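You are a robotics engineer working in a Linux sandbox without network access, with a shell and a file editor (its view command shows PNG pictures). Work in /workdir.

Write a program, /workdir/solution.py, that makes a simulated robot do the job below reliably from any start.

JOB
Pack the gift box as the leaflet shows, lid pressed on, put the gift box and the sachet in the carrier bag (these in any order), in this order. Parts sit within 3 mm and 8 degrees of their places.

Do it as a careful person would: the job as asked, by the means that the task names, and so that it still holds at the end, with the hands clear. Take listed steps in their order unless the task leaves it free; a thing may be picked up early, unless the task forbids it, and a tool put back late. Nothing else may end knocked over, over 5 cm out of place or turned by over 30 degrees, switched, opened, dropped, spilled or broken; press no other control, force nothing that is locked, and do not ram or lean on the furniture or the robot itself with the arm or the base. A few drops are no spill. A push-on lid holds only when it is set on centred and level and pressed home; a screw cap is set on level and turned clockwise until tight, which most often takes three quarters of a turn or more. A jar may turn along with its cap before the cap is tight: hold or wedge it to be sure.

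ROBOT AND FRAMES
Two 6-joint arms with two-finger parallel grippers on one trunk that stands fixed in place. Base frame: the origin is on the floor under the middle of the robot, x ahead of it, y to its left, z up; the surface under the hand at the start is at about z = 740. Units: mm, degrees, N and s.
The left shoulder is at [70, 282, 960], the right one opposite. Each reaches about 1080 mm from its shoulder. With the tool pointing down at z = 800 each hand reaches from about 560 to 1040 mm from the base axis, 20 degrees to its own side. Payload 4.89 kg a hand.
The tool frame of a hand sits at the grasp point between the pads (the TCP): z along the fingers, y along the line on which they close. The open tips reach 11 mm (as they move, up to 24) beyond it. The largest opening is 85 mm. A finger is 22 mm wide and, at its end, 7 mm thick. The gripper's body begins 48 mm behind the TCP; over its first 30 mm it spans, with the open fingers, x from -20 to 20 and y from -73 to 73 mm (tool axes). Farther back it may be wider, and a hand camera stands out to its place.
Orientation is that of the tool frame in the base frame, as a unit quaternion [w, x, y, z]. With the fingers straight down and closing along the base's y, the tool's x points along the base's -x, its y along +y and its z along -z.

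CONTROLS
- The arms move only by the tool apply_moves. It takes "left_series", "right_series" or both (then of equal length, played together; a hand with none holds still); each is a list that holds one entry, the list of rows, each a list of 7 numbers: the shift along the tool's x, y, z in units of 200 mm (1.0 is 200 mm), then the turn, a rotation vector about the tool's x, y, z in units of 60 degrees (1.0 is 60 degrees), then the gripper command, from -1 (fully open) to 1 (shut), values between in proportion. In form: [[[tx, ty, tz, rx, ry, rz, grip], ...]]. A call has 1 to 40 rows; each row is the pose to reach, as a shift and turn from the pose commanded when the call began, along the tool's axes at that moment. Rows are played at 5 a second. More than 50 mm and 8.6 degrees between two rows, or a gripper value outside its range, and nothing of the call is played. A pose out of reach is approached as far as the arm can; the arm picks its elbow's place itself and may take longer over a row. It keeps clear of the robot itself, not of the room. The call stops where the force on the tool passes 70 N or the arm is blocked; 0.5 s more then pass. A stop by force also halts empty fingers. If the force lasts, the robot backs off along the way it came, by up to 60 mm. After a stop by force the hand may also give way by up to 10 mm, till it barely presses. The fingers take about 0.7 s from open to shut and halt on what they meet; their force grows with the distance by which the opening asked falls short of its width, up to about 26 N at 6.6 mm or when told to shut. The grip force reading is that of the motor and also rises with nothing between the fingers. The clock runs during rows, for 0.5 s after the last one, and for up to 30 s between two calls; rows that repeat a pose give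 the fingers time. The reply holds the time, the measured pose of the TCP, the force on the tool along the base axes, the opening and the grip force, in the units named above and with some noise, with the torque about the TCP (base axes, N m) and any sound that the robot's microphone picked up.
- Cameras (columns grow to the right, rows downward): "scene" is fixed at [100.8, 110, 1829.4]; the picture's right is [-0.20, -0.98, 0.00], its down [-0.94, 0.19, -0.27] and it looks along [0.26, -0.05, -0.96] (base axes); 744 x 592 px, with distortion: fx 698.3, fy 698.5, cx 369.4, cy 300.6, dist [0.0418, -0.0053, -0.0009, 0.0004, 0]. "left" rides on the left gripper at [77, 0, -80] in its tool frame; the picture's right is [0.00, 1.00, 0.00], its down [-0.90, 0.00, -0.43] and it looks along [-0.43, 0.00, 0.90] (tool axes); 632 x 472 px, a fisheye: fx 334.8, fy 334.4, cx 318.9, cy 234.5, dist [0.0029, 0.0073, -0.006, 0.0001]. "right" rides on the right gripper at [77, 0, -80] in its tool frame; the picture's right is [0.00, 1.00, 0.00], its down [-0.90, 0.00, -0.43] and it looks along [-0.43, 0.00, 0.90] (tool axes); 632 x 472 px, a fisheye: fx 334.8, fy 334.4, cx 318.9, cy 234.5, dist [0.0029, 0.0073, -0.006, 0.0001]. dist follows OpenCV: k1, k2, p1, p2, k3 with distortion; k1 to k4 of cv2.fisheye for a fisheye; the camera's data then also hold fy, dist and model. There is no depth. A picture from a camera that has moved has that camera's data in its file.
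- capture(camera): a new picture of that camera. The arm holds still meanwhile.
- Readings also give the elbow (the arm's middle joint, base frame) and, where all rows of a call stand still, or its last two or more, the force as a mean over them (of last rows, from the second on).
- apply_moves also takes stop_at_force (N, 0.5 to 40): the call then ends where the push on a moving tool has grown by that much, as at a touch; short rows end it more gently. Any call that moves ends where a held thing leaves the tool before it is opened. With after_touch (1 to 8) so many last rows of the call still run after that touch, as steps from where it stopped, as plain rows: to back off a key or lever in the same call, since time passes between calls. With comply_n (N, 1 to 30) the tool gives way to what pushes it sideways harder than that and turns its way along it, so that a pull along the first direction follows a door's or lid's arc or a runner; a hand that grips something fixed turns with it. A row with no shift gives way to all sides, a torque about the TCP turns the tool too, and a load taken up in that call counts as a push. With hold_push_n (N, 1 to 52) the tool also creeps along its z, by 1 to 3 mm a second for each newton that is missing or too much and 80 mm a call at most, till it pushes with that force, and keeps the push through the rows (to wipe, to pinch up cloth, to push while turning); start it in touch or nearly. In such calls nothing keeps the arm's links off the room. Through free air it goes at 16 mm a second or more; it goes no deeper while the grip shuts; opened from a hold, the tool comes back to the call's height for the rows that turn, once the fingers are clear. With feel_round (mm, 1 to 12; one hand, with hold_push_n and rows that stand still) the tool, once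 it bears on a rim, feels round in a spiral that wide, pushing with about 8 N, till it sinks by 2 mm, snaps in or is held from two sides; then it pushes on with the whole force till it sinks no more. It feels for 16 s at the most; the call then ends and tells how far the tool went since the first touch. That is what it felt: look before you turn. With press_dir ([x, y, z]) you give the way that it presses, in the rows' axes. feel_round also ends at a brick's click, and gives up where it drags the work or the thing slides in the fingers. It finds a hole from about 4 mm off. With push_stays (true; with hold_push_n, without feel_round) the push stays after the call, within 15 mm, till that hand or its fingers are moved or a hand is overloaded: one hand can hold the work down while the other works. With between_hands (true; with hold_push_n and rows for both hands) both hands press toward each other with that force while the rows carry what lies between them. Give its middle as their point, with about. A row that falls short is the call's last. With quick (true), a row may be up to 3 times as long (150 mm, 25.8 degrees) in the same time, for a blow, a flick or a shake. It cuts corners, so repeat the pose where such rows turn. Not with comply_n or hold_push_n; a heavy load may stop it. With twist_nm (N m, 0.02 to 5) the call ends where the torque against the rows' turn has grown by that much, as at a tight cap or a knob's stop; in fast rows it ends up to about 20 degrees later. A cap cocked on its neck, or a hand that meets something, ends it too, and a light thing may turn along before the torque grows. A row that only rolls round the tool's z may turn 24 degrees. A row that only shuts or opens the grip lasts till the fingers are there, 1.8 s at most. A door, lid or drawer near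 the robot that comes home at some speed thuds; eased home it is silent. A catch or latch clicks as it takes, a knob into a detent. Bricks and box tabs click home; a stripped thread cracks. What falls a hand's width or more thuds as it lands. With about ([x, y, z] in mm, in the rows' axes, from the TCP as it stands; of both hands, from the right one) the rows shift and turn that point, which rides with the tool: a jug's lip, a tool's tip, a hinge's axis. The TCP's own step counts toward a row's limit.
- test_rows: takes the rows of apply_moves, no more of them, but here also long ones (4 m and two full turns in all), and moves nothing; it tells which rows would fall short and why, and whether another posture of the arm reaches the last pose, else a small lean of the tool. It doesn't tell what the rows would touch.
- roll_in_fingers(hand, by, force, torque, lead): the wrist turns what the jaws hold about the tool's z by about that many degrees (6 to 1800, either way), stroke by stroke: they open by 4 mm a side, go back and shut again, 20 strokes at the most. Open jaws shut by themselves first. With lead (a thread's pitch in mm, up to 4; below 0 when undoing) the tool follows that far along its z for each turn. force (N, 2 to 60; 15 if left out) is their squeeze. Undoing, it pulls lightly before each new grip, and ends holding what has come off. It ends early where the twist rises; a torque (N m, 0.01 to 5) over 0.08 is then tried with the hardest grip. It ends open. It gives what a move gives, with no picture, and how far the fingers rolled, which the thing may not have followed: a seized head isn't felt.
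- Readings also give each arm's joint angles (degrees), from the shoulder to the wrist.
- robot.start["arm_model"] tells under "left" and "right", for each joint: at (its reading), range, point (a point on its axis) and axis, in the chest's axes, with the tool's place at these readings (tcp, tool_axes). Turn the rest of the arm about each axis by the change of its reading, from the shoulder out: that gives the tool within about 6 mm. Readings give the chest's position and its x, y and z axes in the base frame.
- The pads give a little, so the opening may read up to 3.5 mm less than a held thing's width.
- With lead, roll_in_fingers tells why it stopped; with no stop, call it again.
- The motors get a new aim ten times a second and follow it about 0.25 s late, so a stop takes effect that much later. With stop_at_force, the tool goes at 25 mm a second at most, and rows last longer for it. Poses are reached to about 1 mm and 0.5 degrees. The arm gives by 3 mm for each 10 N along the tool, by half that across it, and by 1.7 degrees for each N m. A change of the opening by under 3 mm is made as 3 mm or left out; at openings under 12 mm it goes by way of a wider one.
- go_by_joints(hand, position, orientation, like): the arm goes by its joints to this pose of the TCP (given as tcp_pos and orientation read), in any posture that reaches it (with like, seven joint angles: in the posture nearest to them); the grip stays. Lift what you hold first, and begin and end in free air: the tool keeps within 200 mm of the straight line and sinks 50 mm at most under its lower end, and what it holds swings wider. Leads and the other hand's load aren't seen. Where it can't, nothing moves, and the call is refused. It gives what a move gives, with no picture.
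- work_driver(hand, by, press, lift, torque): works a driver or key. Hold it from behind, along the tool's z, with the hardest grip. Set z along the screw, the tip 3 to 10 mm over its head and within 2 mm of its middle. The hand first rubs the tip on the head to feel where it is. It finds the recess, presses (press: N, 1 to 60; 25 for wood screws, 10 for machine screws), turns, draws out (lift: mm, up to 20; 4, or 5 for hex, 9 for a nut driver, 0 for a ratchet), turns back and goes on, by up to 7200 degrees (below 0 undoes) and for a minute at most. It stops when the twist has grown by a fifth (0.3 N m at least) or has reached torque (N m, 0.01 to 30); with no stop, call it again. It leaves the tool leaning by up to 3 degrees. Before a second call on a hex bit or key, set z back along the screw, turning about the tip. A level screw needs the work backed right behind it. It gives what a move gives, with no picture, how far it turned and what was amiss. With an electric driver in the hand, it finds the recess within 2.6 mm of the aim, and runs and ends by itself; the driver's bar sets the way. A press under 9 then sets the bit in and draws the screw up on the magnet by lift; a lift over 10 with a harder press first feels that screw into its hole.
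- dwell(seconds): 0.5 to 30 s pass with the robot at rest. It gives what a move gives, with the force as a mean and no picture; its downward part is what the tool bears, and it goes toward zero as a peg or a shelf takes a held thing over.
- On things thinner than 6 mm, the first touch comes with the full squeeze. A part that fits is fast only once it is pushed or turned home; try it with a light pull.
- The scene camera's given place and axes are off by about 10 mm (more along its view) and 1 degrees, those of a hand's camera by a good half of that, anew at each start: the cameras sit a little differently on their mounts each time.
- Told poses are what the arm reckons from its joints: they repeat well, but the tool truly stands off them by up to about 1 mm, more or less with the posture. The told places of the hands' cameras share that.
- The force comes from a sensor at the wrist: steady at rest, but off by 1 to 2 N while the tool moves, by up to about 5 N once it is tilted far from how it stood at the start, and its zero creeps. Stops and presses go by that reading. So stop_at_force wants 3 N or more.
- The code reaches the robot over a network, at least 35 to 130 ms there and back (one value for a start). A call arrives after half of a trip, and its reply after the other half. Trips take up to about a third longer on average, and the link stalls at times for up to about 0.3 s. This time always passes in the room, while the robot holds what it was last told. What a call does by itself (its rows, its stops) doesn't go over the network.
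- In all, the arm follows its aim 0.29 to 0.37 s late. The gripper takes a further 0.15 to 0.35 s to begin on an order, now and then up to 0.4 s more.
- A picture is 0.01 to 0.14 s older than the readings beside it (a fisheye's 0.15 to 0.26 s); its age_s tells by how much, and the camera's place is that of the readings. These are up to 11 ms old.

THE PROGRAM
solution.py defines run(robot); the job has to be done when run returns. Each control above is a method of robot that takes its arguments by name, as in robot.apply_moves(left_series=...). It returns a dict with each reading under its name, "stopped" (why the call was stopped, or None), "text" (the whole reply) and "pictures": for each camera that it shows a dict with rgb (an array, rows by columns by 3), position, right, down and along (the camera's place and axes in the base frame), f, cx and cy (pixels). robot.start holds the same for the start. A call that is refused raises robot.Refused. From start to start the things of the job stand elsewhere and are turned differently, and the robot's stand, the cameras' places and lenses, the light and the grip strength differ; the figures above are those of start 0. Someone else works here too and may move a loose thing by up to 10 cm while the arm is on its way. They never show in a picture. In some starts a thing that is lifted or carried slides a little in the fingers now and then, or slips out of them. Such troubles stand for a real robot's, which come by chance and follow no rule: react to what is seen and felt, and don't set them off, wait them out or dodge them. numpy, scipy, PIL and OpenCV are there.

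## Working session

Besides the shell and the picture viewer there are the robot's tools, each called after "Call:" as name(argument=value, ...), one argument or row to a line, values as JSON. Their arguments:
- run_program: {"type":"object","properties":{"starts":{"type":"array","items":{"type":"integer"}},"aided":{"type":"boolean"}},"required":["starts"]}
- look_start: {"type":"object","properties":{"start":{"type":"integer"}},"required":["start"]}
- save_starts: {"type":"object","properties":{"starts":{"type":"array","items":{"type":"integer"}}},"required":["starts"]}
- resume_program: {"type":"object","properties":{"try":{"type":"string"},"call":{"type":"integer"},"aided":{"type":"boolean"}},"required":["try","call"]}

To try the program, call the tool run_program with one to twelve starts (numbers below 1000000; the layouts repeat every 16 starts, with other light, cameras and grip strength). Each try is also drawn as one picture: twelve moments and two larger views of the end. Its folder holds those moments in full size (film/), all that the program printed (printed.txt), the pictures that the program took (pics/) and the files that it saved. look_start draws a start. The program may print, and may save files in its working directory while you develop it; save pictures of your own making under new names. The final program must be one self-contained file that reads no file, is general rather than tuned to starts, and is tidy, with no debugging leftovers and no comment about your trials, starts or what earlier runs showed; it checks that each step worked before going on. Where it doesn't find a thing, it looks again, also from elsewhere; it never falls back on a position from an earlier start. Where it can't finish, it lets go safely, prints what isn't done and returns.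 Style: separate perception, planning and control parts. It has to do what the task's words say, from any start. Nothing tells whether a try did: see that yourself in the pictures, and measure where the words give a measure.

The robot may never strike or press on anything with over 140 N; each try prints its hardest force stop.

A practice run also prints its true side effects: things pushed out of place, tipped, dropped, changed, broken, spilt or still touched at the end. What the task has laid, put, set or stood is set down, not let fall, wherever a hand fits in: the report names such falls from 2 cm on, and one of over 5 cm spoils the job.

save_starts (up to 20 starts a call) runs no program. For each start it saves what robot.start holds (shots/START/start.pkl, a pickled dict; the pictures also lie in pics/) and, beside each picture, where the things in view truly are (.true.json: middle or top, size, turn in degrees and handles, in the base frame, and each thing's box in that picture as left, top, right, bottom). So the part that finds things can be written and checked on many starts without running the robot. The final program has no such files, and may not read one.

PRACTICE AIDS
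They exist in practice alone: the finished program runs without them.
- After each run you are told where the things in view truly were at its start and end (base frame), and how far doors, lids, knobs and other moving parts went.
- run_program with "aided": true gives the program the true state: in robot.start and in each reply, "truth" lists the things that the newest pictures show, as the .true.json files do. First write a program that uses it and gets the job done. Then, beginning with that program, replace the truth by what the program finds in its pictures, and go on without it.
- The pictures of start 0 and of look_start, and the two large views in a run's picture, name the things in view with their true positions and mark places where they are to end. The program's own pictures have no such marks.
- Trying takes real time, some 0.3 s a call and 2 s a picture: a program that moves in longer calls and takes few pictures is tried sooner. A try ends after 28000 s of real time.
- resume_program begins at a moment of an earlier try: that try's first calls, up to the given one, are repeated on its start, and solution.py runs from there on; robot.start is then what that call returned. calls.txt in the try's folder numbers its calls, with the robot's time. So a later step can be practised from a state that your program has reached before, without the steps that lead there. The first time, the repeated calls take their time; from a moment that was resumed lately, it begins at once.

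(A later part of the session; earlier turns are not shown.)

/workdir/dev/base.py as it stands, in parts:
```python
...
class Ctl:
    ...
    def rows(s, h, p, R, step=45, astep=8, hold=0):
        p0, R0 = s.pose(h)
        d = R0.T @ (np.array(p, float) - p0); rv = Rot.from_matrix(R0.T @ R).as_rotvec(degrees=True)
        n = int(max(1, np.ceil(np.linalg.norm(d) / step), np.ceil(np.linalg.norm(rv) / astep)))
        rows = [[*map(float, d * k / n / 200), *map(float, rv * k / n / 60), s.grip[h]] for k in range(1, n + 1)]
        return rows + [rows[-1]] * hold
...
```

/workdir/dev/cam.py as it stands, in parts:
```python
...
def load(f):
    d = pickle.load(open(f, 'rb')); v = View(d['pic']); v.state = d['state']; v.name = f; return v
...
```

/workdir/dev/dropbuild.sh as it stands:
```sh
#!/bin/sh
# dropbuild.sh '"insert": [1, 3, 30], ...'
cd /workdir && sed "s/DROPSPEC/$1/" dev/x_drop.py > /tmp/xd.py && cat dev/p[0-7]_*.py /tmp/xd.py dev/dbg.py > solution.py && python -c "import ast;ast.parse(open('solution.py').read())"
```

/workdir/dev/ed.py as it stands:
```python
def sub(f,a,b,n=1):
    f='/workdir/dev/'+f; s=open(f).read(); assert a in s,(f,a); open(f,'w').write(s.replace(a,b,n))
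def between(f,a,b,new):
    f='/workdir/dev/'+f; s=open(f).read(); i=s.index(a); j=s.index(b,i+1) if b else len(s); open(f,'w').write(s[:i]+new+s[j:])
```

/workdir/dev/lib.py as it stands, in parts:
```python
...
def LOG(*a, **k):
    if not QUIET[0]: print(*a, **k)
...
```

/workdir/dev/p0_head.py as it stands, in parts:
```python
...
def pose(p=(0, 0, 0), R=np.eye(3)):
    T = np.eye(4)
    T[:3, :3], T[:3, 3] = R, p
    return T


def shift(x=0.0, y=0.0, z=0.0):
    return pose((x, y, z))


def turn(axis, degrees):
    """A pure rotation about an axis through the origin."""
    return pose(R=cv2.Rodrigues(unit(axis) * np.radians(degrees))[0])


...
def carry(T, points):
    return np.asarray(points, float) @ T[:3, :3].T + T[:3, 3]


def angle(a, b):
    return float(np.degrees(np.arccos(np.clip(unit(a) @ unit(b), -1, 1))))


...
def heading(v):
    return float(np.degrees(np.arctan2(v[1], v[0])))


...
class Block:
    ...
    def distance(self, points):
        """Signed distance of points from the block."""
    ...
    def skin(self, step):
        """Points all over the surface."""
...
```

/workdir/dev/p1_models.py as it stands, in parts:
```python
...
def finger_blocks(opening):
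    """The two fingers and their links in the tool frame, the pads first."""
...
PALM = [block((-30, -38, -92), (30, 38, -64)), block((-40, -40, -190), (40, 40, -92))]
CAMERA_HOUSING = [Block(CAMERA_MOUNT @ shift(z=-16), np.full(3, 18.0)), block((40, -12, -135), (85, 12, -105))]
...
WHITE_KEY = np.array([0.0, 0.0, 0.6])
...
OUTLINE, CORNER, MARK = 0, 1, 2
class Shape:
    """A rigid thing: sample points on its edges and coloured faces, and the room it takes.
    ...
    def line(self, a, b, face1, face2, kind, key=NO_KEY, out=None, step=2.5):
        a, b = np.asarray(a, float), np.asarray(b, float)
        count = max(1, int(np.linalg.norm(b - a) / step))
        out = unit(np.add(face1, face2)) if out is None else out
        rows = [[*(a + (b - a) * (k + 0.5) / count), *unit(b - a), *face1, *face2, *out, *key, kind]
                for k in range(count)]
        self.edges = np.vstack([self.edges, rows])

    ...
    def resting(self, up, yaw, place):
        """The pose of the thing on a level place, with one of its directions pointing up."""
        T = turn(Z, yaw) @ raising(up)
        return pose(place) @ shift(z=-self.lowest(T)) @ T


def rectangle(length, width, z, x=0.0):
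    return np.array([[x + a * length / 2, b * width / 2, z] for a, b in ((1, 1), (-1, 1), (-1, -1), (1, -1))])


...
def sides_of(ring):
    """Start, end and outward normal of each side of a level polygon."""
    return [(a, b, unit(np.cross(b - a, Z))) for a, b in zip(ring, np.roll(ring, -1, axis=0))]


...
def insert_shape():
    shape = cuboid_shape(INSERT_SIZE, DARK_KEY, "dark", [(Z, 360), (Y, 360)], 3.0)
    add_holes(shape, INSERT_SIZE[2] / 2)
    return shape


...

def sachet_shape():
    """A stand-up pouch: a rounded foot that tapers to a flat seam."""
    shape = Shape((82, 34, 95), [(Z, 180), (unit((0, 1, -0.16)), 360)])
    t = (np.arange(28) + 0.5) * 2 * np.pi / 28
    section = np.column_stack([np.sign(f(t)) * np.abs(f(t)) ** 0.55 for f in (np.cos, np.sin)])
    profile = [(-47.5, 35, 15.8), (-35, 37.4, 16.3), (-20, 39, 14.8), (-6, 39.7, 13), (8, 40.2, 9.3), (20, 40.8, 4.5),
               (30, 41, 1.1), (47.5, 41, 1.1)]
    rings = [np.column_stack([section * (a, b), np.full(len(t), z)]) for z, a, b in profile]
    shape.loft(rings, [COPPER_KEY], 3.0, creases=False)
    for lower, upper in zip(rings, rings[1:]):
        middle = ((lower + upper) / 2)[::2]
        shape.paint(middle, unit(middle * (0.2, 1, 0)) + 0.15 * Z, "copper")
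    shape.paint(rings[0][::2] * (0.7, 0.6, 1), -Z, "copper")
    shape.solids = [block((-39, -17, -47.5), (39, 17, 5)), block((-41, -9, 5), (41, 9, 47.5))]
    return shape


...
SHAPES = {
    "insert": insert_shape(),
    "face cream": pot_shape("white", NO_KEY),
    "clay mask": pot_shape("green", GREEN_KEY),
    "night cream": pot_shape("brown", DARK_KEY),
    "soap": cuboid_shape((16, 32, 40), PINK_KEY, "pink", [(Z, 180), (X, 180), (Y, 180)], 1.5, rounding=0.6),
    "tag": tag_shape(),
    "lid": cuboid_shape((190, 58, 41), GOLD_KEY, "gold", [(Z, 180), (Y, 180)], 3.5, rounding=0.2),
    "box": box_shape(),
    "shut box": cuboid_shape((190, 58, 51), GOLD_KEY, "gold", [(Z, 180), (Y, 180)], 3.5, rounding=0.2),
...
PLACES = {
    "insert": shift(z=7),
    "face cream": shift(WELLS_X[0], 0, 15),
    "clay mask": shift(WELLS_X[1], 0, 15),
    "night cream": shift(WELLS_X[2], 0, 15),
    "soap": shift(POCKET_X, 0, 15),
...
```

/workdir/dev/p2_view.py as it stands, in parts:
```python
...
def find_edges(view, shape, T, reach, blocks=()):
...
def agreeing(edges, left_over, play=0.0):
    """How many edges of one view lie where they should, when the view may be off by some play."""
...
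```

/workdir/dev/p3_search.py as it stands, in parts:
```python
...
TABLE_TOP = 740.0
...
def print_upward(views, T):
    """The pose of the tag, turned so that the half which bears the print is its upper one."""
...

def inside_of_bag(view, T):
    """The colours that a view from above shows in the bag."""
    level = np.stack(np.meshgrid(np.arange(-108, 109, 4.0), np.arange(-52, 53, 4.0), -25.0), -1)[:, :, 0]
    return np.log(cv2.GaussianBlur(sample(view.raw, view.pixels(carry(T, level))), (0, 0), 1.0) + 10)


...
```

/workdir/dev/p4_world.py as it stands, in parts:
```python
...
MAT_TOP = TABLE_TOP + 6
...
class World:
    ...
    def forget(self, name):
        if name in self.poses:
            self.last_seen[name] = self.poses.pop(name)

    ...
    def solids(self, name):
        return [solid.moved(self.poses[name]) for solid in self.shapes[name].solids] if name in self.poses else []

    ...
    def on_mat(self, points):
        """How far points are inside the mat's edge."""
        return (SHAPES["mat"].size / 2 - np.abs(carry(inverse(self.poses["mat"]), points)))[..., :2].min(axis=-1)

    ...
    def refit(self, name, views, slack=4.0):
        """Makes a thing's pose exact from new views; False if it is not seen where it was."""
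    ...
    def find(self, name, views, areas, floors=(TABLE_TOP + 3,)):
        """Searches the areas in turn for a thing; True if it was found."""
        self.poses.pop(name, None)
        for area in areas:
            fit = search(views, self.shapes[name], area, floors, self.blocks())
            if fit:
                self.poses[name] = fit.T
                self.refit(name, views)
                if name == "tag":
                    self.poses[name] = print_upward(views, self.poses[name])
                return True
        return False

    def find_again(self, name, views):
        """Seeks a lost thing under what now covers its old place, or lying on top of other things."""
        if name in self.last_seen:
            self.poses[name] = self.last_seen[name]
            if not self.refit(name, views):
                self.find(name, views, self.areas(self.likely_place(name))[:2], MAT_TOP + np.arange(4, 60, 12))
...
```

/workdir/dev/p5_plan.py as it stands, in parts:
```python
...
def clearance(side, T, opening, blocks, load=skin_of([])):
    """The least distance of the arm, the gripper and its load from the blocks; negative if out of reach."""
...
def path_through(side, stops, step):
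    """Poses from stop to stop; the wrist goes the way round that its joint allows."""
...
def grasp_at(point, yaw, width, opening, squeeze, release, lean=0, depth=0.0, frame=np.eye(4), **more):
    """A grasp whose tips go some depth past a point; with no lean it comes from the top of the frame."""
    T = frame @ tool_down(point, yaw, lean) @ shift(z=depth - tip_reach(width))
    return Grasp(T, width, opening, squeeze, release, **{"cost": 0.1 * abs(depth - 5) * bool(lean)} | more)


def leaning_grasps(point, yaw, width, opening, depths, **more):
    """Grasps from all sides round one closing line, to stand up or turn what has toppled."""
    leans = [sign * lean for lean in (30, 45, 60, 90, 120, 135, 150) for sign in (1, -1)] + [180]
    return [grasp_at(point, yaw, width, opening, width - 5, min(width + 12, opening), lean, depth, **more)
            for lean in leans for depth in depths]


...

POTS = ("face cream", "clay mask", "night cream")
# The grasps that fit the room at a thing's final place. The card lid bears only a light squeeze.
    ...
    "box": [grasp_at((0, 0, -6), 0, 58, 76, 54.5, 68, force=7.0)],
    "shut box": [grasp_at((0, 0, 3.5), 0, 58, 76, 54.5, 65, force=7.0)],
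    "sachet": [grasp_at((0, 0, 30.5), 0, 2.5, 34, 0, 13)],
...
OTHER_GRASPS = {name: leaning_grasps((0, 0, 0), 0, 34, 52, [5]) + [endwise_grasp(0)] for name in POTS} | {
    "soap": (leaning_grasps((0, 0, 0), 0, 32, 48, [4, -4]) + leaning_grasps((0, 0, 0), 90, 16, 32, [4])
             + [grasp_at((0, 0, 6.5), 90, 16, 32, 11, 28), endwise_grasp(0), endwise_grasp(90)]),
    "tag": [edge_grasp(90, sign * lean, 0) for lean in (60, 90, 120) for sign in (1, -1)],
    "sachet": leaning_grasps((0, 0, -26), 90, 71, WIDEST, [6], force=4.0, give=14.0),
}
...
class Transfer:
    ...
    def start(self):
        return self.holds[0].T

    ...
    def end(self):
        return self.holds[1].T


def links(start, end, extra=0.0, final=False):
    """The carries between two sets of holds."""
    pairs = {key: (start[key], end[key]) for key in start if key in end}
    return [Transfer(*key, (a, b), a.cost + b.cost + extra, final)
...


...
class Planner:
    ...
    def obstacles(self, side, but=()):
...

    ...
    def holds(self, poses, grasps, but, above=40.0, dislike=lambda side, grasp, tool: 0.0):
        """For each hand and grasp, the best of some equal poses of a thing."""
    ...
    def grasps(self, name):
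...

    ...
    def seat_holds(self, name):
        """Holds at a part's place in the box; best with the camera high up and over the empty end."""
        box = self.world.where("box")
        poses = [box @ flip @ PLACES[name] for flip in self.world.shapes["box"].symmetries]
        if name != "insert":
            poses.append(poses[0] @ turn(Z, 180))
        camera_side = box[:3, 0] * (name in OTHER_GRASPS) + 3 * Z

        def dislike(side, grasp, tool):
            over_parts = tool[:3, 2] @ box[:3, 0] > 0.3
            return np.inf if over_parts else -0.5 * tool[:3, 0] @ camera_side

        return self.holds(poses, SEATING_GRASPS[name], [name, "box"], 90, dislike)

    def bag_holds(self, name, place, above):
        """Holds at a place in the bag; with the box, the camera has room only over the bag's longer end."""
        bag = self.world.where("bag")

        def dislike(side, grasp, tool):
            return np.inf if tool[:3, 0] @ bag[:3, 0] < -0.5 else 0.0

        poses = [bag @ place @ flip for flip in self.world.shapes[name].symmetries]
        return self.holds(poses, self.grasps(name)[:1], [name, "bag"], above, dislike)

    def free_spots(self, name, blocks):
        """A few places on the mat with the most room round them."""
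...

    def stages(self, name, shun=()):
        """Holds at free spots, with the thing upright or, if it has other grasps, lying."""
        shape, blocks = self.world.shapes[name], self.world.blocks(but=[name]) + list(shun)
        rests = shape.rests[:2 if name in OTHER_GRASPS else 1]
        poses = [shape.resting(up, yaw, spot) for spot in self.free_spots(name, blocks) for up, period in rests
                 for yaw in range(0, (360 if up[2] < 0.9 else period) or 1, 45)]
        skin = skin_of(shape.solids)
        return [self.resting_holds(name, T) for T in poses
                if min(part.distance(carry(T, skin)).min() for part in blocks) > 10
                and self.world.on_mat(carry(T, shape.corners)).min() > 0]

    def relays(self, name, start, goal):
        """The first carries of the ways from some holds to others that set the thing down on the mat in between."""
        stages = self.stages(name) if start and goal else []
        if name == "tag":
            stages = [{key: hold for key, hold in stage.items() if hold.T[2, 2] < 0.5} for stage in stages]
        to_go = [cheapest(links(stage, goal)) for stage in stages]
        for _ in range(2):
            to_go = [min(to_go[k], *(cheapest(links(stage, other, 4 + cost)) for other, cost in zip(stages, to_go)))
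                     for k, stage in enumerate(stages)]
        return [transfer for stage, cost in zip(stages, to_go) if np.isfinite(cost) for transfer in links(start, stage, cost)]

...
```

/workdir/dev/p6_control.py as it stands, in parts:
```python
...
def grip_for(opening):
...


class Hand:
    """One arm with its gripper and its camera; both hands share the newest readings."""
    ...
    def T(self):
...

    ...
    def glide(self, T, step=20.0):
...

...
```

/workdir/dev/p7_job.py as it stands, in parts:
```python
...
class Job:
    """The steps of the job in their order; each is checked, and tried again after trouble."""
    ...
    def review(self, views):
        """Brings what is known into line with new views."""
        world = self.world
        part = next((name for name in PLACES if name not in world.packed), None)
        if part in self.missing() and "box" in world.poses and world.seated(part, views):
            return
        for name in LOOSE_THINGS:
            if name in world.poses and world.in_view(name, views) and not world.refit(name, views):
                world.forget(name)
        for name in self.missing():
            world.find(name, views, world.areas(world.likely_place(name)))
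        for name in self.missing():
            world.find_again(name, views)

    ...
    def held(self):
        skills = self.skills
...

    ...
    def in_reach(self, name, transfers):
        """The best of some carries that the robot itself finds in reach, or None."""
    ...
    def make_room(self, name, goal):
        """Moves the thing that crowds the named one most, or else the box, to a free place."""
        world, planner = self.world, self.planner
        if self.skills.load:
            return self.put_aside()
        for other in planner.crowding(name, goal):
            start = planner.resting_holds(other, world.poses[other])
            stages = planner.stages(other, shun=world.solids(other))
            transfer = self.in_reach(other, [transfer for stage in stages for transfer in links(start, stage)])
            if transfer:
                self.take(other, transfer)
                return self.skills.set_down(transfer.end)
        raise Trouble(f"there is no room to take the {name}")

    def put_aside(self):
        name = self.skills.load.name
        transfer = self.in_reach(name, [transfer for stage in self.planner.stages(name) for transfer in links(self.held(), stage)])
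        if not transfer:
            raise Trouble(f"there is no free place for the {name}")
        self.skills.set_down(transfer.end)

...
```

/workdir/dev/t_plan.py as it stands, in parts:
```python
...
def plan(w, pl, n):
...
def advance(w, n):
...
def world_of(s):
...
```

View /tmp/a.png

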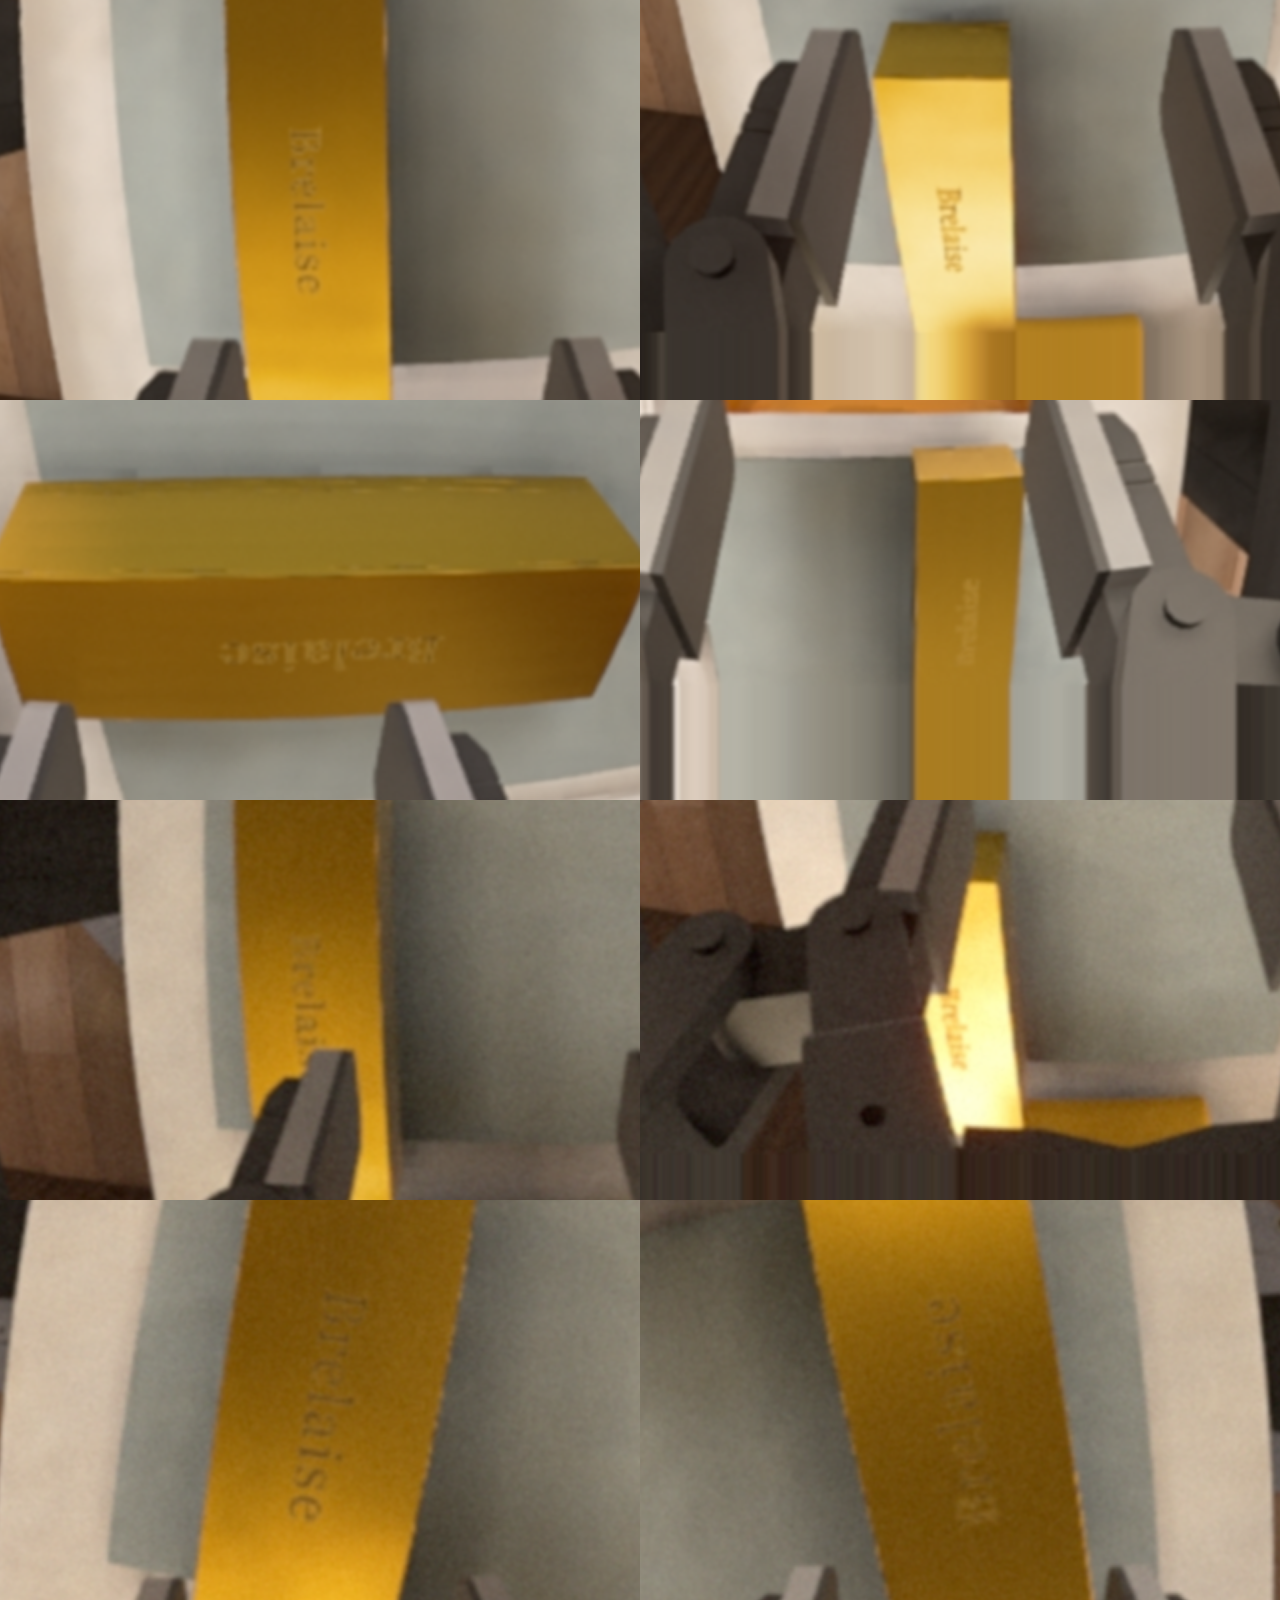

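```bash
cd /workdir; python3 - <<'E'
exec(open('/workdir/dev/ed.py').read())
sub('p1_models.py','''"dark", [(Z, 360), (Y, 360)], 3.0)''','''"dark", [(Z, 360), (X, 360), (Y, 360)], 3.0)''')
sub('p1_models.py','''"gold", [(Z, 180), (Y, 180)], 3.5, rounding=0.2),
    "box"''','''"gold", [(Z, 180), (X, 360), (Y, 360), (-Z, 180)], 3.5, rounding=0.2),
    "lid's rim": rim_shape(),
    "box"''')
sub('p1_models.py','''def sachet_shape():''','''def rim_shape():
    """The inner edge of the lid's rim, which tells its open side."""
    shape = Shape((190, 58, 41), [(Z, 180)])
    for a, b, side in sides_of(rectangle(184, 52, -20.5)):
        shape.line(a, b, -Z, -Z, MARK, -WHITE_KEY, side, 3.5)
    return shape


def sachet_shape():''')
sub('p3_search.py','''def inside_of_bag(''','''def rim_downward(views, T):
    """The pose of the lid, turned so that the side which shows a rim is its lower one."""
    def rim_seen(guess):
        found = [find_edges(view, SHAPES["lid's rim"], guess, 2.5) for view in views]
        return sum(agreeing(edges, edges.offset, 0.5) - 0.35 * len(edges.index) for edges in found)

    LOG("rim %.0f %.0f" % (rim_seen(T), rim_seen(T @ turn(X, 180))), "upright %.2f" % T[2, 2])
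    return max((T, T @ turn(X, 180)), key=rim_seen)


def inside_of_bag(''')
sub('p4_world.py','''                self.refit(name, views)
                if name == "tag":
                    self.poses[name] = print_upward(views, self.poses[name])
                return True
        return False
''','''                self.refit(name, views)
                self.tell_way_up(name, views)
                return True
        return False

    def tell_way_up(self, name, views):
        """The tag and the lid have the same outline either way up."""
        tell = {"tag": print_upward, "lid": rim_downward}.get(name)
        if tell and name in self.poses:
            self.poses[name] = tell(views, self.poses[name])
''')
sub('p7_job.py','''not world.refit(name, views):
                world.forget(name)
''','''not world.refit(name, views):
                world.forget(name)
            world.tell_way_up(name, views)
''')
sub('p5_plan.py','''POTS = (''','''def upending_grasps(name, **more):
    """Grasps of a long thing from its four sides, each leaning to its front end.

    They stand it on its back end, and from there lay it down on any side.
    """
    _, width, height = SHAPES[name].size
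    sides = [(0, width, height), (180, width, height), (90, height, width), (-90, height, width)]
    return [grasp_at((0, 0, max(up / 2 - 11, 6)), 0, across, across + 16, across - 3, across + 12, 45, 7, turn(X, roll), **more)
            for roll, across, up in sides]


POTS = (''')
sub('p5_plan.py','''    "shut box": [grasp_at((0, 0, 3.5), 0, 58, 76, 54.5, 65, force=7.0)],''','''    "shut box": [grasp_at((0, 0, 3.5), 0, 58, 76, 54.5, 65, force=7.0),
                 grasp_at((0, 0, 7), 0, 51, 69, 47.5, 58, frame=turn(X, 90), force=7.0, cost=2.0)],''')
sub('p5_plan.py','''    "sachet": leaning_grasps(''','''    "insert": upending_grasps("insert"),
    "lid": upending_grasps("lid", force=5.5),
    "sachet": leaning_grasps(''')
sub('p5_plan.py','''box[:3, 0] * (name in OTHER_GRASPS)''','''box[:3, 0] * (name not in ("insert", "lid"))''')
sub('p5_plan.py','''        poses = [bag @ place @ flip for flip in self.world.shapes[name].symmetries]
        return self.holds(poses, self.grasps(name)[:1], [name, "bag"], above, dislike)''','''        rolls = (0, -90) if name == "box" else (0,)
        poses = [bag @ place @ flip @ turn(X, roll) for flip in self.world.shapes[name].symmetries for roll in rolls]
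        return self.holds(poses, self.grasps(name)[:len(rolls)], [name, "bag"], above, dislike)''')
sub('p5_plan.py','''        rests = shape.rests[:2 if name in OTHER_GRASPS else 1]
        poses = [shape.resting(up, yaw, spot) for spot in self.free_spots(name, blocks) for up, period in rests''','''        poses = [shape.resting(up, yaw, spot) for spot in self.free_spots(name, blocks) for up, period in shape.rests[:2]''')
sub('p5_plan.py','''with the thing upright or, if it has other grasps, lying.''','''with the thing upright or turned by a right angle.''')
E
cat dev/t_plan.py; python3 - <<'E'
exec(open('/workdir/dev/lib.py').read())
for n in ('lid','insert'):
    for g in OTHER_GRASPS[n]:
        s=SHAPES[n].solids[0]
        out=[]
        for w in (g.width,g.opening):
            parts=finger_blocks(w)[4:]+PALM+CAMERA_HOUSING
            out.append([round(float(s.distance(carry(g.T,p.skin(3))).min()),1) for p in parts[::2]+parts[-1:]])
        print(n,g.width,out)
E
```

```text
exec(open('/workdir/dev/lib.py').read())
def desc(t):
    a,b=t.start@t.grasp.T,t.end@t.grasp.T
    return '%s%s(c%.1f%s)'%(t.side[0].upper(),'' if t.final else '>%d,%d,T%d'%(*t.end[:2,3],angle(t.end[:3,2],Z)),t.cost,'' if max(angle(a[:3,2],-Z),angle(b[:3,2],-Z))<25 else ' lean %d/%d'%(angle(a[:3,2],-Z),angle(b[:3,2],-Z)))
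def plan(w, pl, n):
    seq=[]
    for k in range(4):
        goal = pl.seat_holds(n) if n in PLACES else pl.bag_holds(n, IN_BAG[n], ABOVE_BAG)
        start = pl.resting_holds(n,w.poses[n],toward=goal)
        T = sorted(links(start, goal, final=True) or pl.relays(n,start,goal), key=lambda t:t.cost)
        if not T: seq.append('NONE(start %d goal %d)'%(len(start),len(goal))); break
        seq.append(desc(T[0])); w.poses[n]=T[0].end
        if T[0].final: break
    return seq
def advance(w, n):
    if n=='insert': w.poses['box']=w.poses[n]@inverse(PLACES[n])
    if n in PLACES: w.set_packed(w.packed+[n])
    if n=='lid': w.poses['box']=w.poses['box']@SHUT_BOX
    w.poses.pop(n)
def world_of(s):
    w=true_world(s); B=w.poses['bag']; w.poses['bag']=B@turn(Z,180) if B[1,0]<0 else B
    return w, Planner(w)
if __name__=='__main__':
  for s in eval(sys.argv[1]):
    w,pl=world_of(s); t0=time.time(); o=[]
    for n in list(PLACES)+['box','sachet']:
        o.append(n[:3]+' '+' '.join(plan(w,pl,n))); advance(w,n)
    print(s%16,'%.0fs'%(time.time()-t0),'|'.join(o),flush=True)
lid 58.0 [[3.3, 1.5, 19.3, 42.8, 21.9, 100.8, 100.4], [11.8, 9.0, 28.5, 42.6, 21.9, 100.8, 100.4]]
lid 58.0 [[3.3, 1.5, 19.3, 42.8, 21.9, 100.8, 100.4], [11.8, 9.0, 28.5, 42.6, 21.9, 100.8, 100.4]]
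lid 41.0 [[3.3, 1.4, 18.9, 45.8, 24.0, 102.9, 102.5], [11.3, 9.1, 27.5, 45.5, 24.0, 102.9, 102.5]]
lid 41.0 [[3.3, 1.4, 18.9, 45.8, 24.0, 102.9, 102.5], [11.3, 9.1, 27.5, 45.5, 24.0, 102.9, 102.5]]
insert 43.6 [[6.2, 3.2, 21.4, 50.3, 28.8, 107.7, 107.3], [13.6, 11.8, 29.6, 50.1, 28.8, 107.7, 107.3]]
insert 43.6 [[6.2, 3.2, 21.4, 50.3, 28.8, 107.7, 107.3], [13.6, 11.8, 29.6, 50.1, 28.8, 107.7, 107.3]]
insert 24.0 [[3.3, 1.4, 18.8, 49.0, 25.2, 104.1, 103.7], [10.8, 9.2, 26.7, 48.5, 25.2, 104.1, 103.7]]
insert 24.0 [[3.3, 1.4, 18.8, 49.0, 25.2, 104.1, 103.7], [10.8, 9.2, 26.7, 48.5, 25.2, 104.1, 103.7]]
```

```bash
cd /workdir; cat > dev/t_flip.py <<'E'
__name__='x'
exec(open('/workdir/dev/t_plan.py').read())
rng=np.random.default_rng(0)
for s in eval(sys.argv[1]):
    w,pl=world_of(s); t0=time.time(); o=[]
    for n in list(PLACES)+['box']:
        if n in ('insert','lid','box'):
            T=w.poses[n]; sh=w.shapes[n]
            up=Y if n!='lid' or s%2 else -Z
            w.poses[n]=sh.resting(up,heading(T[:3,0])+180*rng.integers(2),(*T[:2,3],MAT_TOP if w.on_mat(T[:3,3])>0 else TABLE_TOP))
            o.append(n[:3]+' '+' '.join(plan(w,pl,n)))
            if 'NONE' in o[-1]: w.poses[n]=T if n!='insert' else w.poses['box']@PLACES[n]
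        else: plan(w,pl,n)
        advance(w,n)
    print(s%16,'%.0fs'%(time.time()-t0),'\n   '.join(o),flush=True)
E
python3 dev/t_flip.py "range(16,32,3)"
```

```text
0 13s ins L>395,-13,T89(c9.9 lean 44/44) R>395,-13,T0(c3.2 lean 45/45) R(c0.2)
   lid NONE(start 0 goal 2)
   box R(c3.2)
3 17s ins R>496,-108,T89(c11.6 lean 44/44) L>496,-108,T0(c3.7 lean 45/45) R(c0.2)
   lid R>451,-108,T89(c9.3 lean 44/44) R>451,-108,T0(c3.0 lean 45/45) L(c0.3)
   box R(c3.1)
6 28s ins NONE(start 0 goal 4)
   lid R>403,20,T89(c10.0 lean 45/45) L>403,20,T0(c3.0 lean 45/45) R(c0.3)
   box R(c2.9)
9 28s ins R>344,18,T89(c10.0 lean 44/44) R>404,-27,T0(c3.8 lean 45/45) L(c0.4)
   lid NONE(start 0 goal 2)
   box R(c2.8)
12 11s ins L>441,-22,T89(c10.3 lean 44/44) L>486,188,T0(c3.3 lean 45/45) R(c0.7)
   lid R>396,-52,T89(c9.8 lean 45/45) L>396,-52,T0(c3.3 lean 45/45) L(c0.3)
   box R(c2.8)
15 18s ins NONE(start 2 goal 4)
   lid L>421,-7,T89(c9.8 lean 44/45) L>421,68,T0(c3.1 lean 45/45) R(c0.3)
   box R(c3.2)
```

```bash
cd /workdir; python3 - <<'E'
exec(open('/workdir/dev/ed.py').read())
sub('p5_plan.py','''    """Grasps of a long thing from its four sides, each leaning to its front end.

    They stand it on its back end, and from there lay it down on any side.
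    """''','''    """Grasps of a long thing from its four sides.

    Those that lean to its front end stand it on its back end, and from there lay it down on any side.
    """''')
sub('p5_plan.py','''across + 12, 45, 7, turn(X, roll), **more)
            for roll, across, up in sides]''','''across + 12, lean, 7, turn(X, roll), **more)
            for roll, across, up in sides for lean in (45, 0) if roll or lean]''')
sub('p5_plan.py','''    def stages(self, name, shun=()):
        """Holds at free spots, with the thing upright or turned by a right angle."""
        shape, blocks = self.world.shapes[name], self.world.blocks(but=[name]) + list(shun)
        poses = [shape.resting(up, yaw, spot) for spot in self.free_spots(name, blocks) for up, period in shape.rests[:2]
                 for yaw in range(0, (360 if up[2] < 0.9 else period) or 1, 45)]''','''    def stages(self, name, start, shun=()):
        """Holds at free spots, with the thing upright, turned by a right angle, or the way up that it starts."""
        shape, blocks = self.world.shapes[name], self.world.blocks(but=[name]) + list(shun)
        rests = shape.rests[:2] + [(up, period) for up, period in shape.rests[2:]
                                   if any(hold.T[2, :3] @ up > 0.9 for hold in start.values())]
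        poses = [shape.resting(up, yaw, spot) for spot in self.free_spots(name, blocks) for up, period in rests
                 for yaw in range(0, (360 if abs(up[2]) < 0.9 else period) or 1, 45)]''')
sub('p5_plan.py','''self.stages(name) if start and goal''','''self.stages(name, start) if start and goal''')
sub('p7_job.py','''planner.stages(other, shun''','''planner.stages(other, start, shun''')
sub('p7_job.py','''        name = self.skills.load.name
        transfer = self.in_reach(name, [transfer for stage in self.planner.stages(name) for transfer in links(self.held(), stage)])''','''        name, start = self.skills.load.name, self.held()
        transfer = self.in_reach(name, [transfer for stage in self.planner.stages(name, start) for transfer in links(start, stage)])''')
E
python3 dev/t_flip.py "range(16,32,3)"
```

```text
0 12s ins L>395,-13,T89(c9.9 lean 44/44) R>395,-13,T0(c3.2 lean 45/45) R(c0.2)
   lid L>365,-28,T179(c14.4) R>365,-28,T89(c10.2 lean 45/45) L>365,-28,T0(c3.1 lean 45/45) L(c0.3)
   box R(c3.2)
3 11s ins R>496,-108,T89(c11.6 lean 44/44) L>496,-108,T0(c3.7 lean 45/45) R(c0.2)
   lid R>451,-108,T89(c9.3 lean 44/44) R>451,-108,T0(c3.0 lean 45/45) L(c0.3)
   box R(c3.1)
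6 24s ins L>433,245,T89(c14.4) L>508,230,T89(c10.1 lean 44/44) L>433,245,T0(c3.9 lean 45/45) L(c0.4)
   lid R>403,20,T89(c10.0 lean 45/45) L>403,20,T0(c3.0 lean 45/45) R(c0.3)
   box R(c3.2)
9 34s ins R>344,18,T89(c10.0 lean 44/44) R>404,-27,T0(c3.8 lean 45/45) L(c0.4)
   lid R>329,-27,T89(c13.2) R>404,-27,T89(c9.0 lean 44/45) L>329,-27,T0(c2.6 lean 45/45) L(c0.2)
   box R(c2.8)
12 12s ins L>441,-22,T89(c10.3 lean 44/44) L>486,188,T0(c3.3 lean 45/45) R(c0.7)
   lid R>396,-52,T89(c9.8 lean 45/45) L>396,-52,T0(c3.3 lean 45/45) L(c0.3)
   box R(c2.8)
15 20s ins NONE(start 4 goal 4)
   lid L>421,-7,T89(c9.8 lean 44/45) L>421,68,T0(c3.1 lean 45/45) R(c0.3)
   box R(c3.2)
```

```bash
cd /workdir; cat > dev/x_drop.py <<'E'

import random as _rnd, os as _os
_DROPS = {DROPSPEC}
MOST_TROUBLES = 10
_plain_send = Hand._send
_STATE = {"job": None, "rows": 0, "load": None, "at": 0, "busy": False}
def _send_with_drops(self, rows, **options):
    job = _STATE["job"]; load = job and job.skills.load
    if _STATE["busy"]: return _plain_send(self, rows, **options)
    if load is not _STATE["load"]:
        _STATE.update(load=load, rows=0, at=_rnd.randint(*_DROPS[load.name][1:3]) if load and load.name in _DROPS else 0)
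    moving = any(abs(v) > 1e-6 for r in rows for v in r[:6])
    if load and moving and load.name in _DROPS and _DROPS[load.name][0] > 0 and not options and load.grasp in job.planner.grasps(load.name)[:1]:
        k = _STATE["at"] - _STATE["rows"]
        _STATE["rows"] += len(rows)
        if k < len(rows):
            k = max(k, 0)
            spec = _DROPS[load.name]; spec[0] -= 1
            wide = grip_for(min(self.opening + 16, 85))
            LOG(">>> DROP", load.name, "row", _STATE["at"])
            if len(spec) > 3 and spec[0] == 0:
                _STATE["busy"] = True
                A = shift(z=30) @ self.T; axis = (A @ load.T)[:3, 0]
                cands = [pose(A[:3, 3], turn(axis, a)[:3, :3] @ A[:3, :3]) for a in (spec[3], -spec[3])]
                B = max(cands, key=lambda B: min(clearance(self.side, B, self.opening, job.planner.obstacles(self.side)), 20) + 30 * self.in_reach(path_through(self.side, [self.T, A, B], 20)))
                try: self.glide(A); self.glide(B)
                except Trouble as e: LOG(">>>", e)
                _plain_send(self, [[0.0] * 6 + [-1.0]] * 6)
                try: self.asked, keep = 85, self.asked; self.laden = False; self.glide(shift(z=40) @ self.T @ shift(z=-50)); self.asked = keep; self.laden = True
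                except Trouble as e: LOG(">>>", e)
                _STATE["busy"] = False
            else:
                part = [list(r) for r in rows[:min(k + 4, 40)]]
                for r in part[k:]: r[6] = wide
                _plain_send(self, part)
                _plain_send(self, [[0.0] * 6 + [wide]] * 4)
            _plain_send(self, [[0.0] * 6 + [grip_for(self.asked)]] * 4)
            return "the held thing left the tool"
    return _plain_send(self, rows, **options)
Hand._send = _send_with_drops
def run(robot):
    job = _STATE["job"] = Job(robot)
    job.run()
E
sh dev/dropbuild.sh '"insert": [1, 0, 0, 55], "lid": [2, 12, 24], "box": [1, 0, 0, 55]'
```

```text
(no output)
```

Call:
run_program(
  starts=[4,9,11,12],
  aided=true,
)

```text
start 4: the program ran to its end; ended at 783 s after 462 calls; force stops 0; side effects: none; picture: runs/021_start4/film.png
truly, at the start (base frame, mm): gift box middle [542.0, -48.0, 755.0], turned -90.0 degrees; black box insert middle [457.0, -72.0, 758.0], turned 82.0 degrees; mini face cream pot middle [323.0, 246.0, 763.0], turned 156.0 degrees; mini clay mask pot middle [554.0, 89.0, 766.0], turned 160.0 degrees; mini night cream pot middle [484.0, 159.0, 766.0], turned -98.0 degrees; pink guest soap middle [475.0, 44.0, 766.0], turned 117.0 degrees; small thank-you tag middle [457.0, 97.0, 766.0], turned -90.0 degrees; gold box lid middle [336.0, -126.0, 766.0], turned 82.0 degrees; carrier bag middle [481.0, -372.0, 802.0]; sachet middle [512.0, 254.0, 794.0], turned 148.0 degrees; lip balm leaflet middle [689.0, 25.0, 1480.0], turned -90.0 degrees; travel set leaflet middle [794.0, 25.0, 1480.0], turned -90.0 degrees
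truly, at the end (base frame, mm): gold box lid middle [485.0, -392.0, 770.0], turned 90.0 degrees; carrier bag middle [486.0, -373.0, 802.0]; sachet middle [486.0, -280.0, 788.0], turned -179.0 degrees; red tape gun middle [490.0, 677.0, 769.0], turned 10.0 degrees
truly, parts that move: white carton right bottom flap turns from 90 (shut) to 0 (open) degrees: -0 at the start, -0 to -0 on the way, -0 at the end; white carton back bottom flap turns from 90 (shut) to 0 (open) degrees: 0 at the start, 0 to 0 on the way, 0 at the end; white carton right wall turns from 90 (shut) to 0 (open) degrees: 2 at the start, 2 to 2 on the way, 2 at the end
Trying to pack the lid: what the hand held has slipped out.
Trying to put the box into the bag: what the hand held has slipped out.
The job is done.

start 9: the program ran to its end; ended at 982 s after 569 calls; force stops 0; side effects: none; picture: runs/021_start9/film.png
truly, at the start (base frame, mm): gift box middle [400.0, 122.0, 755.0], turned -178.0 degrees; black box insert middle [357.0, -16.0, 758.0], turned -95.0 degrees; mini face cream pot middle [389.0, 284.0, 766.0], turned -162.0 degrees; mini clay mask pot middle [259.0, 146.0, 766.0], turned 116.0 degrees; mini night cream pot middle [512.0, 357.0, 760.0], turned -75.0 degrees; pink guest soap middle [201.0, 301.0, 748.0], turned 85.0 degrees; small thank-you tag middle [350.0, 208.0, 766.0], turned -91.0 degrees; gold box lid middle [248.0, -1.0, 767.0], turned -91.0 degrees; carrier bag middle [381.0, -272.0, 802.0]; sachet middle [414.0, 383.0, 794.0], turned -33.0 degrees; lip balm leaflet middle [589.0, 125.0, 1480.0], turned -90.0 degrees; travel set leaflet middle [694.0, 125.0, 1480.0], turned -90.0 degrees; gift box leaflet middle [619.0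, 67.0, 873.0], turned -90.0 degrees
truly, at the end (base frame, mm): gift box middle [400.0, 123.0, 755.0], turned -179.0 degrees; black box insert middle [401.0, 123.0, 762.0], turned -179.0 degrees; mini face cream pot middle [467.0, 126.0, 770.0], turned -165.0 degrees; mini clay mask pot middle [425.0, 123.0, 770.0], turned 119.0 degrees; mini night cream pot middle [382.0, 123.0, 770.0], turned -82.0 degrees; pink guest soap middle [346.0, 122.0, 770.0], turned -179.0 degrees; small thank-you tag middle [324.0, 121.0, 770.0], turned -89.0 degrees; gold box lid middle [391.0, 186.0, 767.0], turned 0.0 degrees; carrier bag middle [381.0, -272.0, 802.0]; sachet middle [414.0, 383.0, 794.0], turned -33.0 degrees; red tape gun middle [390.0, 777.0, 769.0], turned 10.0 degrees
Trying to pack the insert: what the hand held has slipped out.
Trying to pack the soap: there is no room to take the soap.
Trying to pack the lid: what the hand held has slipped out.
Trying to pack the lid: what the hand held has slipped out.
Trying to pack the lid: there is no room to take the lid.
Trying to pack the lid: there is no room to take the lid.
Trying to pack the lid: there is no room to take the lid.
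Trying to pack the lid: there is no room to take the lid.
Trying to pack the lid: there is no room to take the lid.
Trying to pack the lid: there is no room to take the lid.
Trying to pack the lid: there is no room to take the lid.
Trying to pack the lid: there is no room to take the lid.
Not done: pack the lid, press the lid on, put the box into the bag, put the sachet into the bag

start 11: the program ran to its end; ended at 1158 s after 658 calls; force stops 0; side effects: none; picture: runs/021_start11/film.png
truly, at the start (base frame, mm): gift box middle [454.0, -8.0, 755.0], turned -83.0 degrees; black box insert middle [361.0, -32.0, 758.0], turned -90.0 degrees; mini face cream pot middle [345.0, 283.0, 766.0], turned 138.0 degrees; mini clay mask pot middle [235.0, 330.0, 763.0], turned 0.0 degrees; mini night cream pot middle [533.0, 301.0, 757.0], turned -99.0 degrees; pink guest soap middle [218.0, 114.0, 760.0], turned -71.0 degrees; small thank-you tag middle [356.0, 113.0, 766.0], turned -90.0 degrees; gold box lid middle [231.0, -47.0, 766.0], turned 77.0 degrees; carrier bag middle [381.0, -372.0, 802.0]; sachet middle [460.0, 203.0, 794.0], turned 83.0 degrees; lip balm leaflet middle [589.0, 25.0, 1480.0], turned -90.0 degrees; travel set leaflet middle [694.0, 25.0, 1480.0], turned -90.0 degrees; gift box leaflet middle [619.0, -104.0, 873.0], turned -90.0 degrees
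truly, at the end (base frame, mm): gift box middle [454.0, -9.0, 755.0], turned -83.0 degrees; black box insert middle [453.0, -9.0, 762.0], turned -83.0 degrees; mini face cream pot middle [447.0, 56.0, 770.0], turned 174.0 degrees; mini clay mask pot middle [451.0, 15.0, 770.0], turned 52.0 degrees; mini night cream pot middle [456.0, -27.0, 770.0], turned -77.0 degrees; pink guest soap middle [460.0, -62.0, 770.0], turned -83.0 degrees; small thank-you tag middle [462.0, -84.0, 770.0], turned -173.0 degrees; gold box lid middle [395.0, -15.0, 767.0], turned 96.0 degrees; carrier bag middle [381.0, -372.0, 802.0]; sachet middle [460.0, 203.0, 794.0], turned 83.0 degrees; red tape gun middle [390.0, 677.0, 769.0], turned 10.0 degrees
truly, parts that move: white carton right bottom flap turns from 90 (shut) to 0 (open) degrees: -0 at the start, -0 to -0 on the way, -0 at the end; white carton right wall turns from 90 (shut) to 0 (open) degrees: 2 at the start, 2 to 2 on the way, 2 at the end; white carton back bottom flap turns from 90 (shut) to 0 (open) degrees: 0 at the start, 0 to 0 on the way, 0 at the end; white carton back wall turns from 90 (shut) to 0 (open) degrees: 178 at the start, 178 to 178 on the way, 178 at the end; white carton right top flap turns from 90 (shut) to 0 (open) degrees: -0 at the start, -0 to -0 on the way, -0 at the end
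Trying to pack the insert: what the hand held has slipped out.
Trying to pack the clay mask: there is no room to take the clay mask this way.
Trying to pack the clay mask: what the hand held has slipped out.
Trying to pack the clay mask: there is no free way for the right hand.
Trying to pack the clay mask: there is no free way for the right hand.
Trying to pack the night cream: the night cream is not where it was.
Trying to pack the lid: what the hand held has slipped out.
Trying to pack the lid: there is no room to take the lid.
Trying to pack the lid: there is no room to take the lid.
Trying to pack the lid: there is no room to take the lid.
Trying to pack the lid: there is no room to take the lid.
Trying to pack the lid: there is no room to take the lid.
Trying to pack the lid: there is no room to take the lid.
Trying to pack the lid: there is no room to take the lid.
Trying to pack the lid: there is no room to take the lid.
Trying to pack the lid: there is no room to take the lid.
Not done: pack the lid, press the lid on, put the box into the bag, put the sachet into the bag

start 12: the program ran to its end; ended at 1022 s after 600 calls; force stops 0; side effects: none; picture: runs/021_start12/film.png
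truly, at the start (base frame, mm): gift box middle [527.0, -85.0, 755.0], turned -92.0 degrees; black box insert middle [447.0, -82.0, 758.0], turned -92.0 degrees; mini face cream pot middle [319.0, 153.0, 763.0], turned 125.0 degrees; mini clay mask pot middle [514.0, 90.0, 766.0], turned 118.0 degrees; mini night cream pot middle [316.0, 93.0, 763.0], turned 169.0 degrees; pink guest soap middle [472.0, 288.0, 760.0], turned 137.0 degrees; small thank-you tag middle [448.0, 63.0, 766.0], turned -92.0 degrees; gold box lid middle [344.0, -75.0, 767.0], turned -92.0 degrees; carrier bag middle [481.0, -422.0, 802.0]; sachet middle [373.0, 262.0, 794.0], turned 98.0 degrees
truly, at the end (base frame, mm): gold box lid middle [483.0, -441.0, 770.0], turned -90.0 degrees; carrier bag middle [482.0, -422.0, 802.0]; sachet middle [481.0, -325.0, 788.0], turned 0.0 degrees; red tape gun middle [490.0, 627.0, 769.0], turned 10.0 degrees
truly, parts that move: white carton right bottom flap turns from 90 (shut) to 0 (open) degrees: -0 at the start, -0 to -0 on the way, -0 at the end; white carton back bottom flap turns from 90 (shut) to 0 (open) degrees: 0 at the start, 0 to 0 on the way, 0 at the end; white carton right wall turns from 90 (shut) to 0 (open) degrees: 2 at the start, 2 to 2 on the way, 2 at the end; white carton back wall turns from 90 (shut) to 0 (open) degrees: 178 at the start, 178 to 178 on the way, 178 at the end
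Trying to pack the insert: what the hand held has slipped out.
Trying to pack the lid: what the hand held has slipped out.
Trying to pack the lid: what the hand held has slipped out.
Trying to put the box into the bag: what the hand held has slipped out.
The job is done.
```

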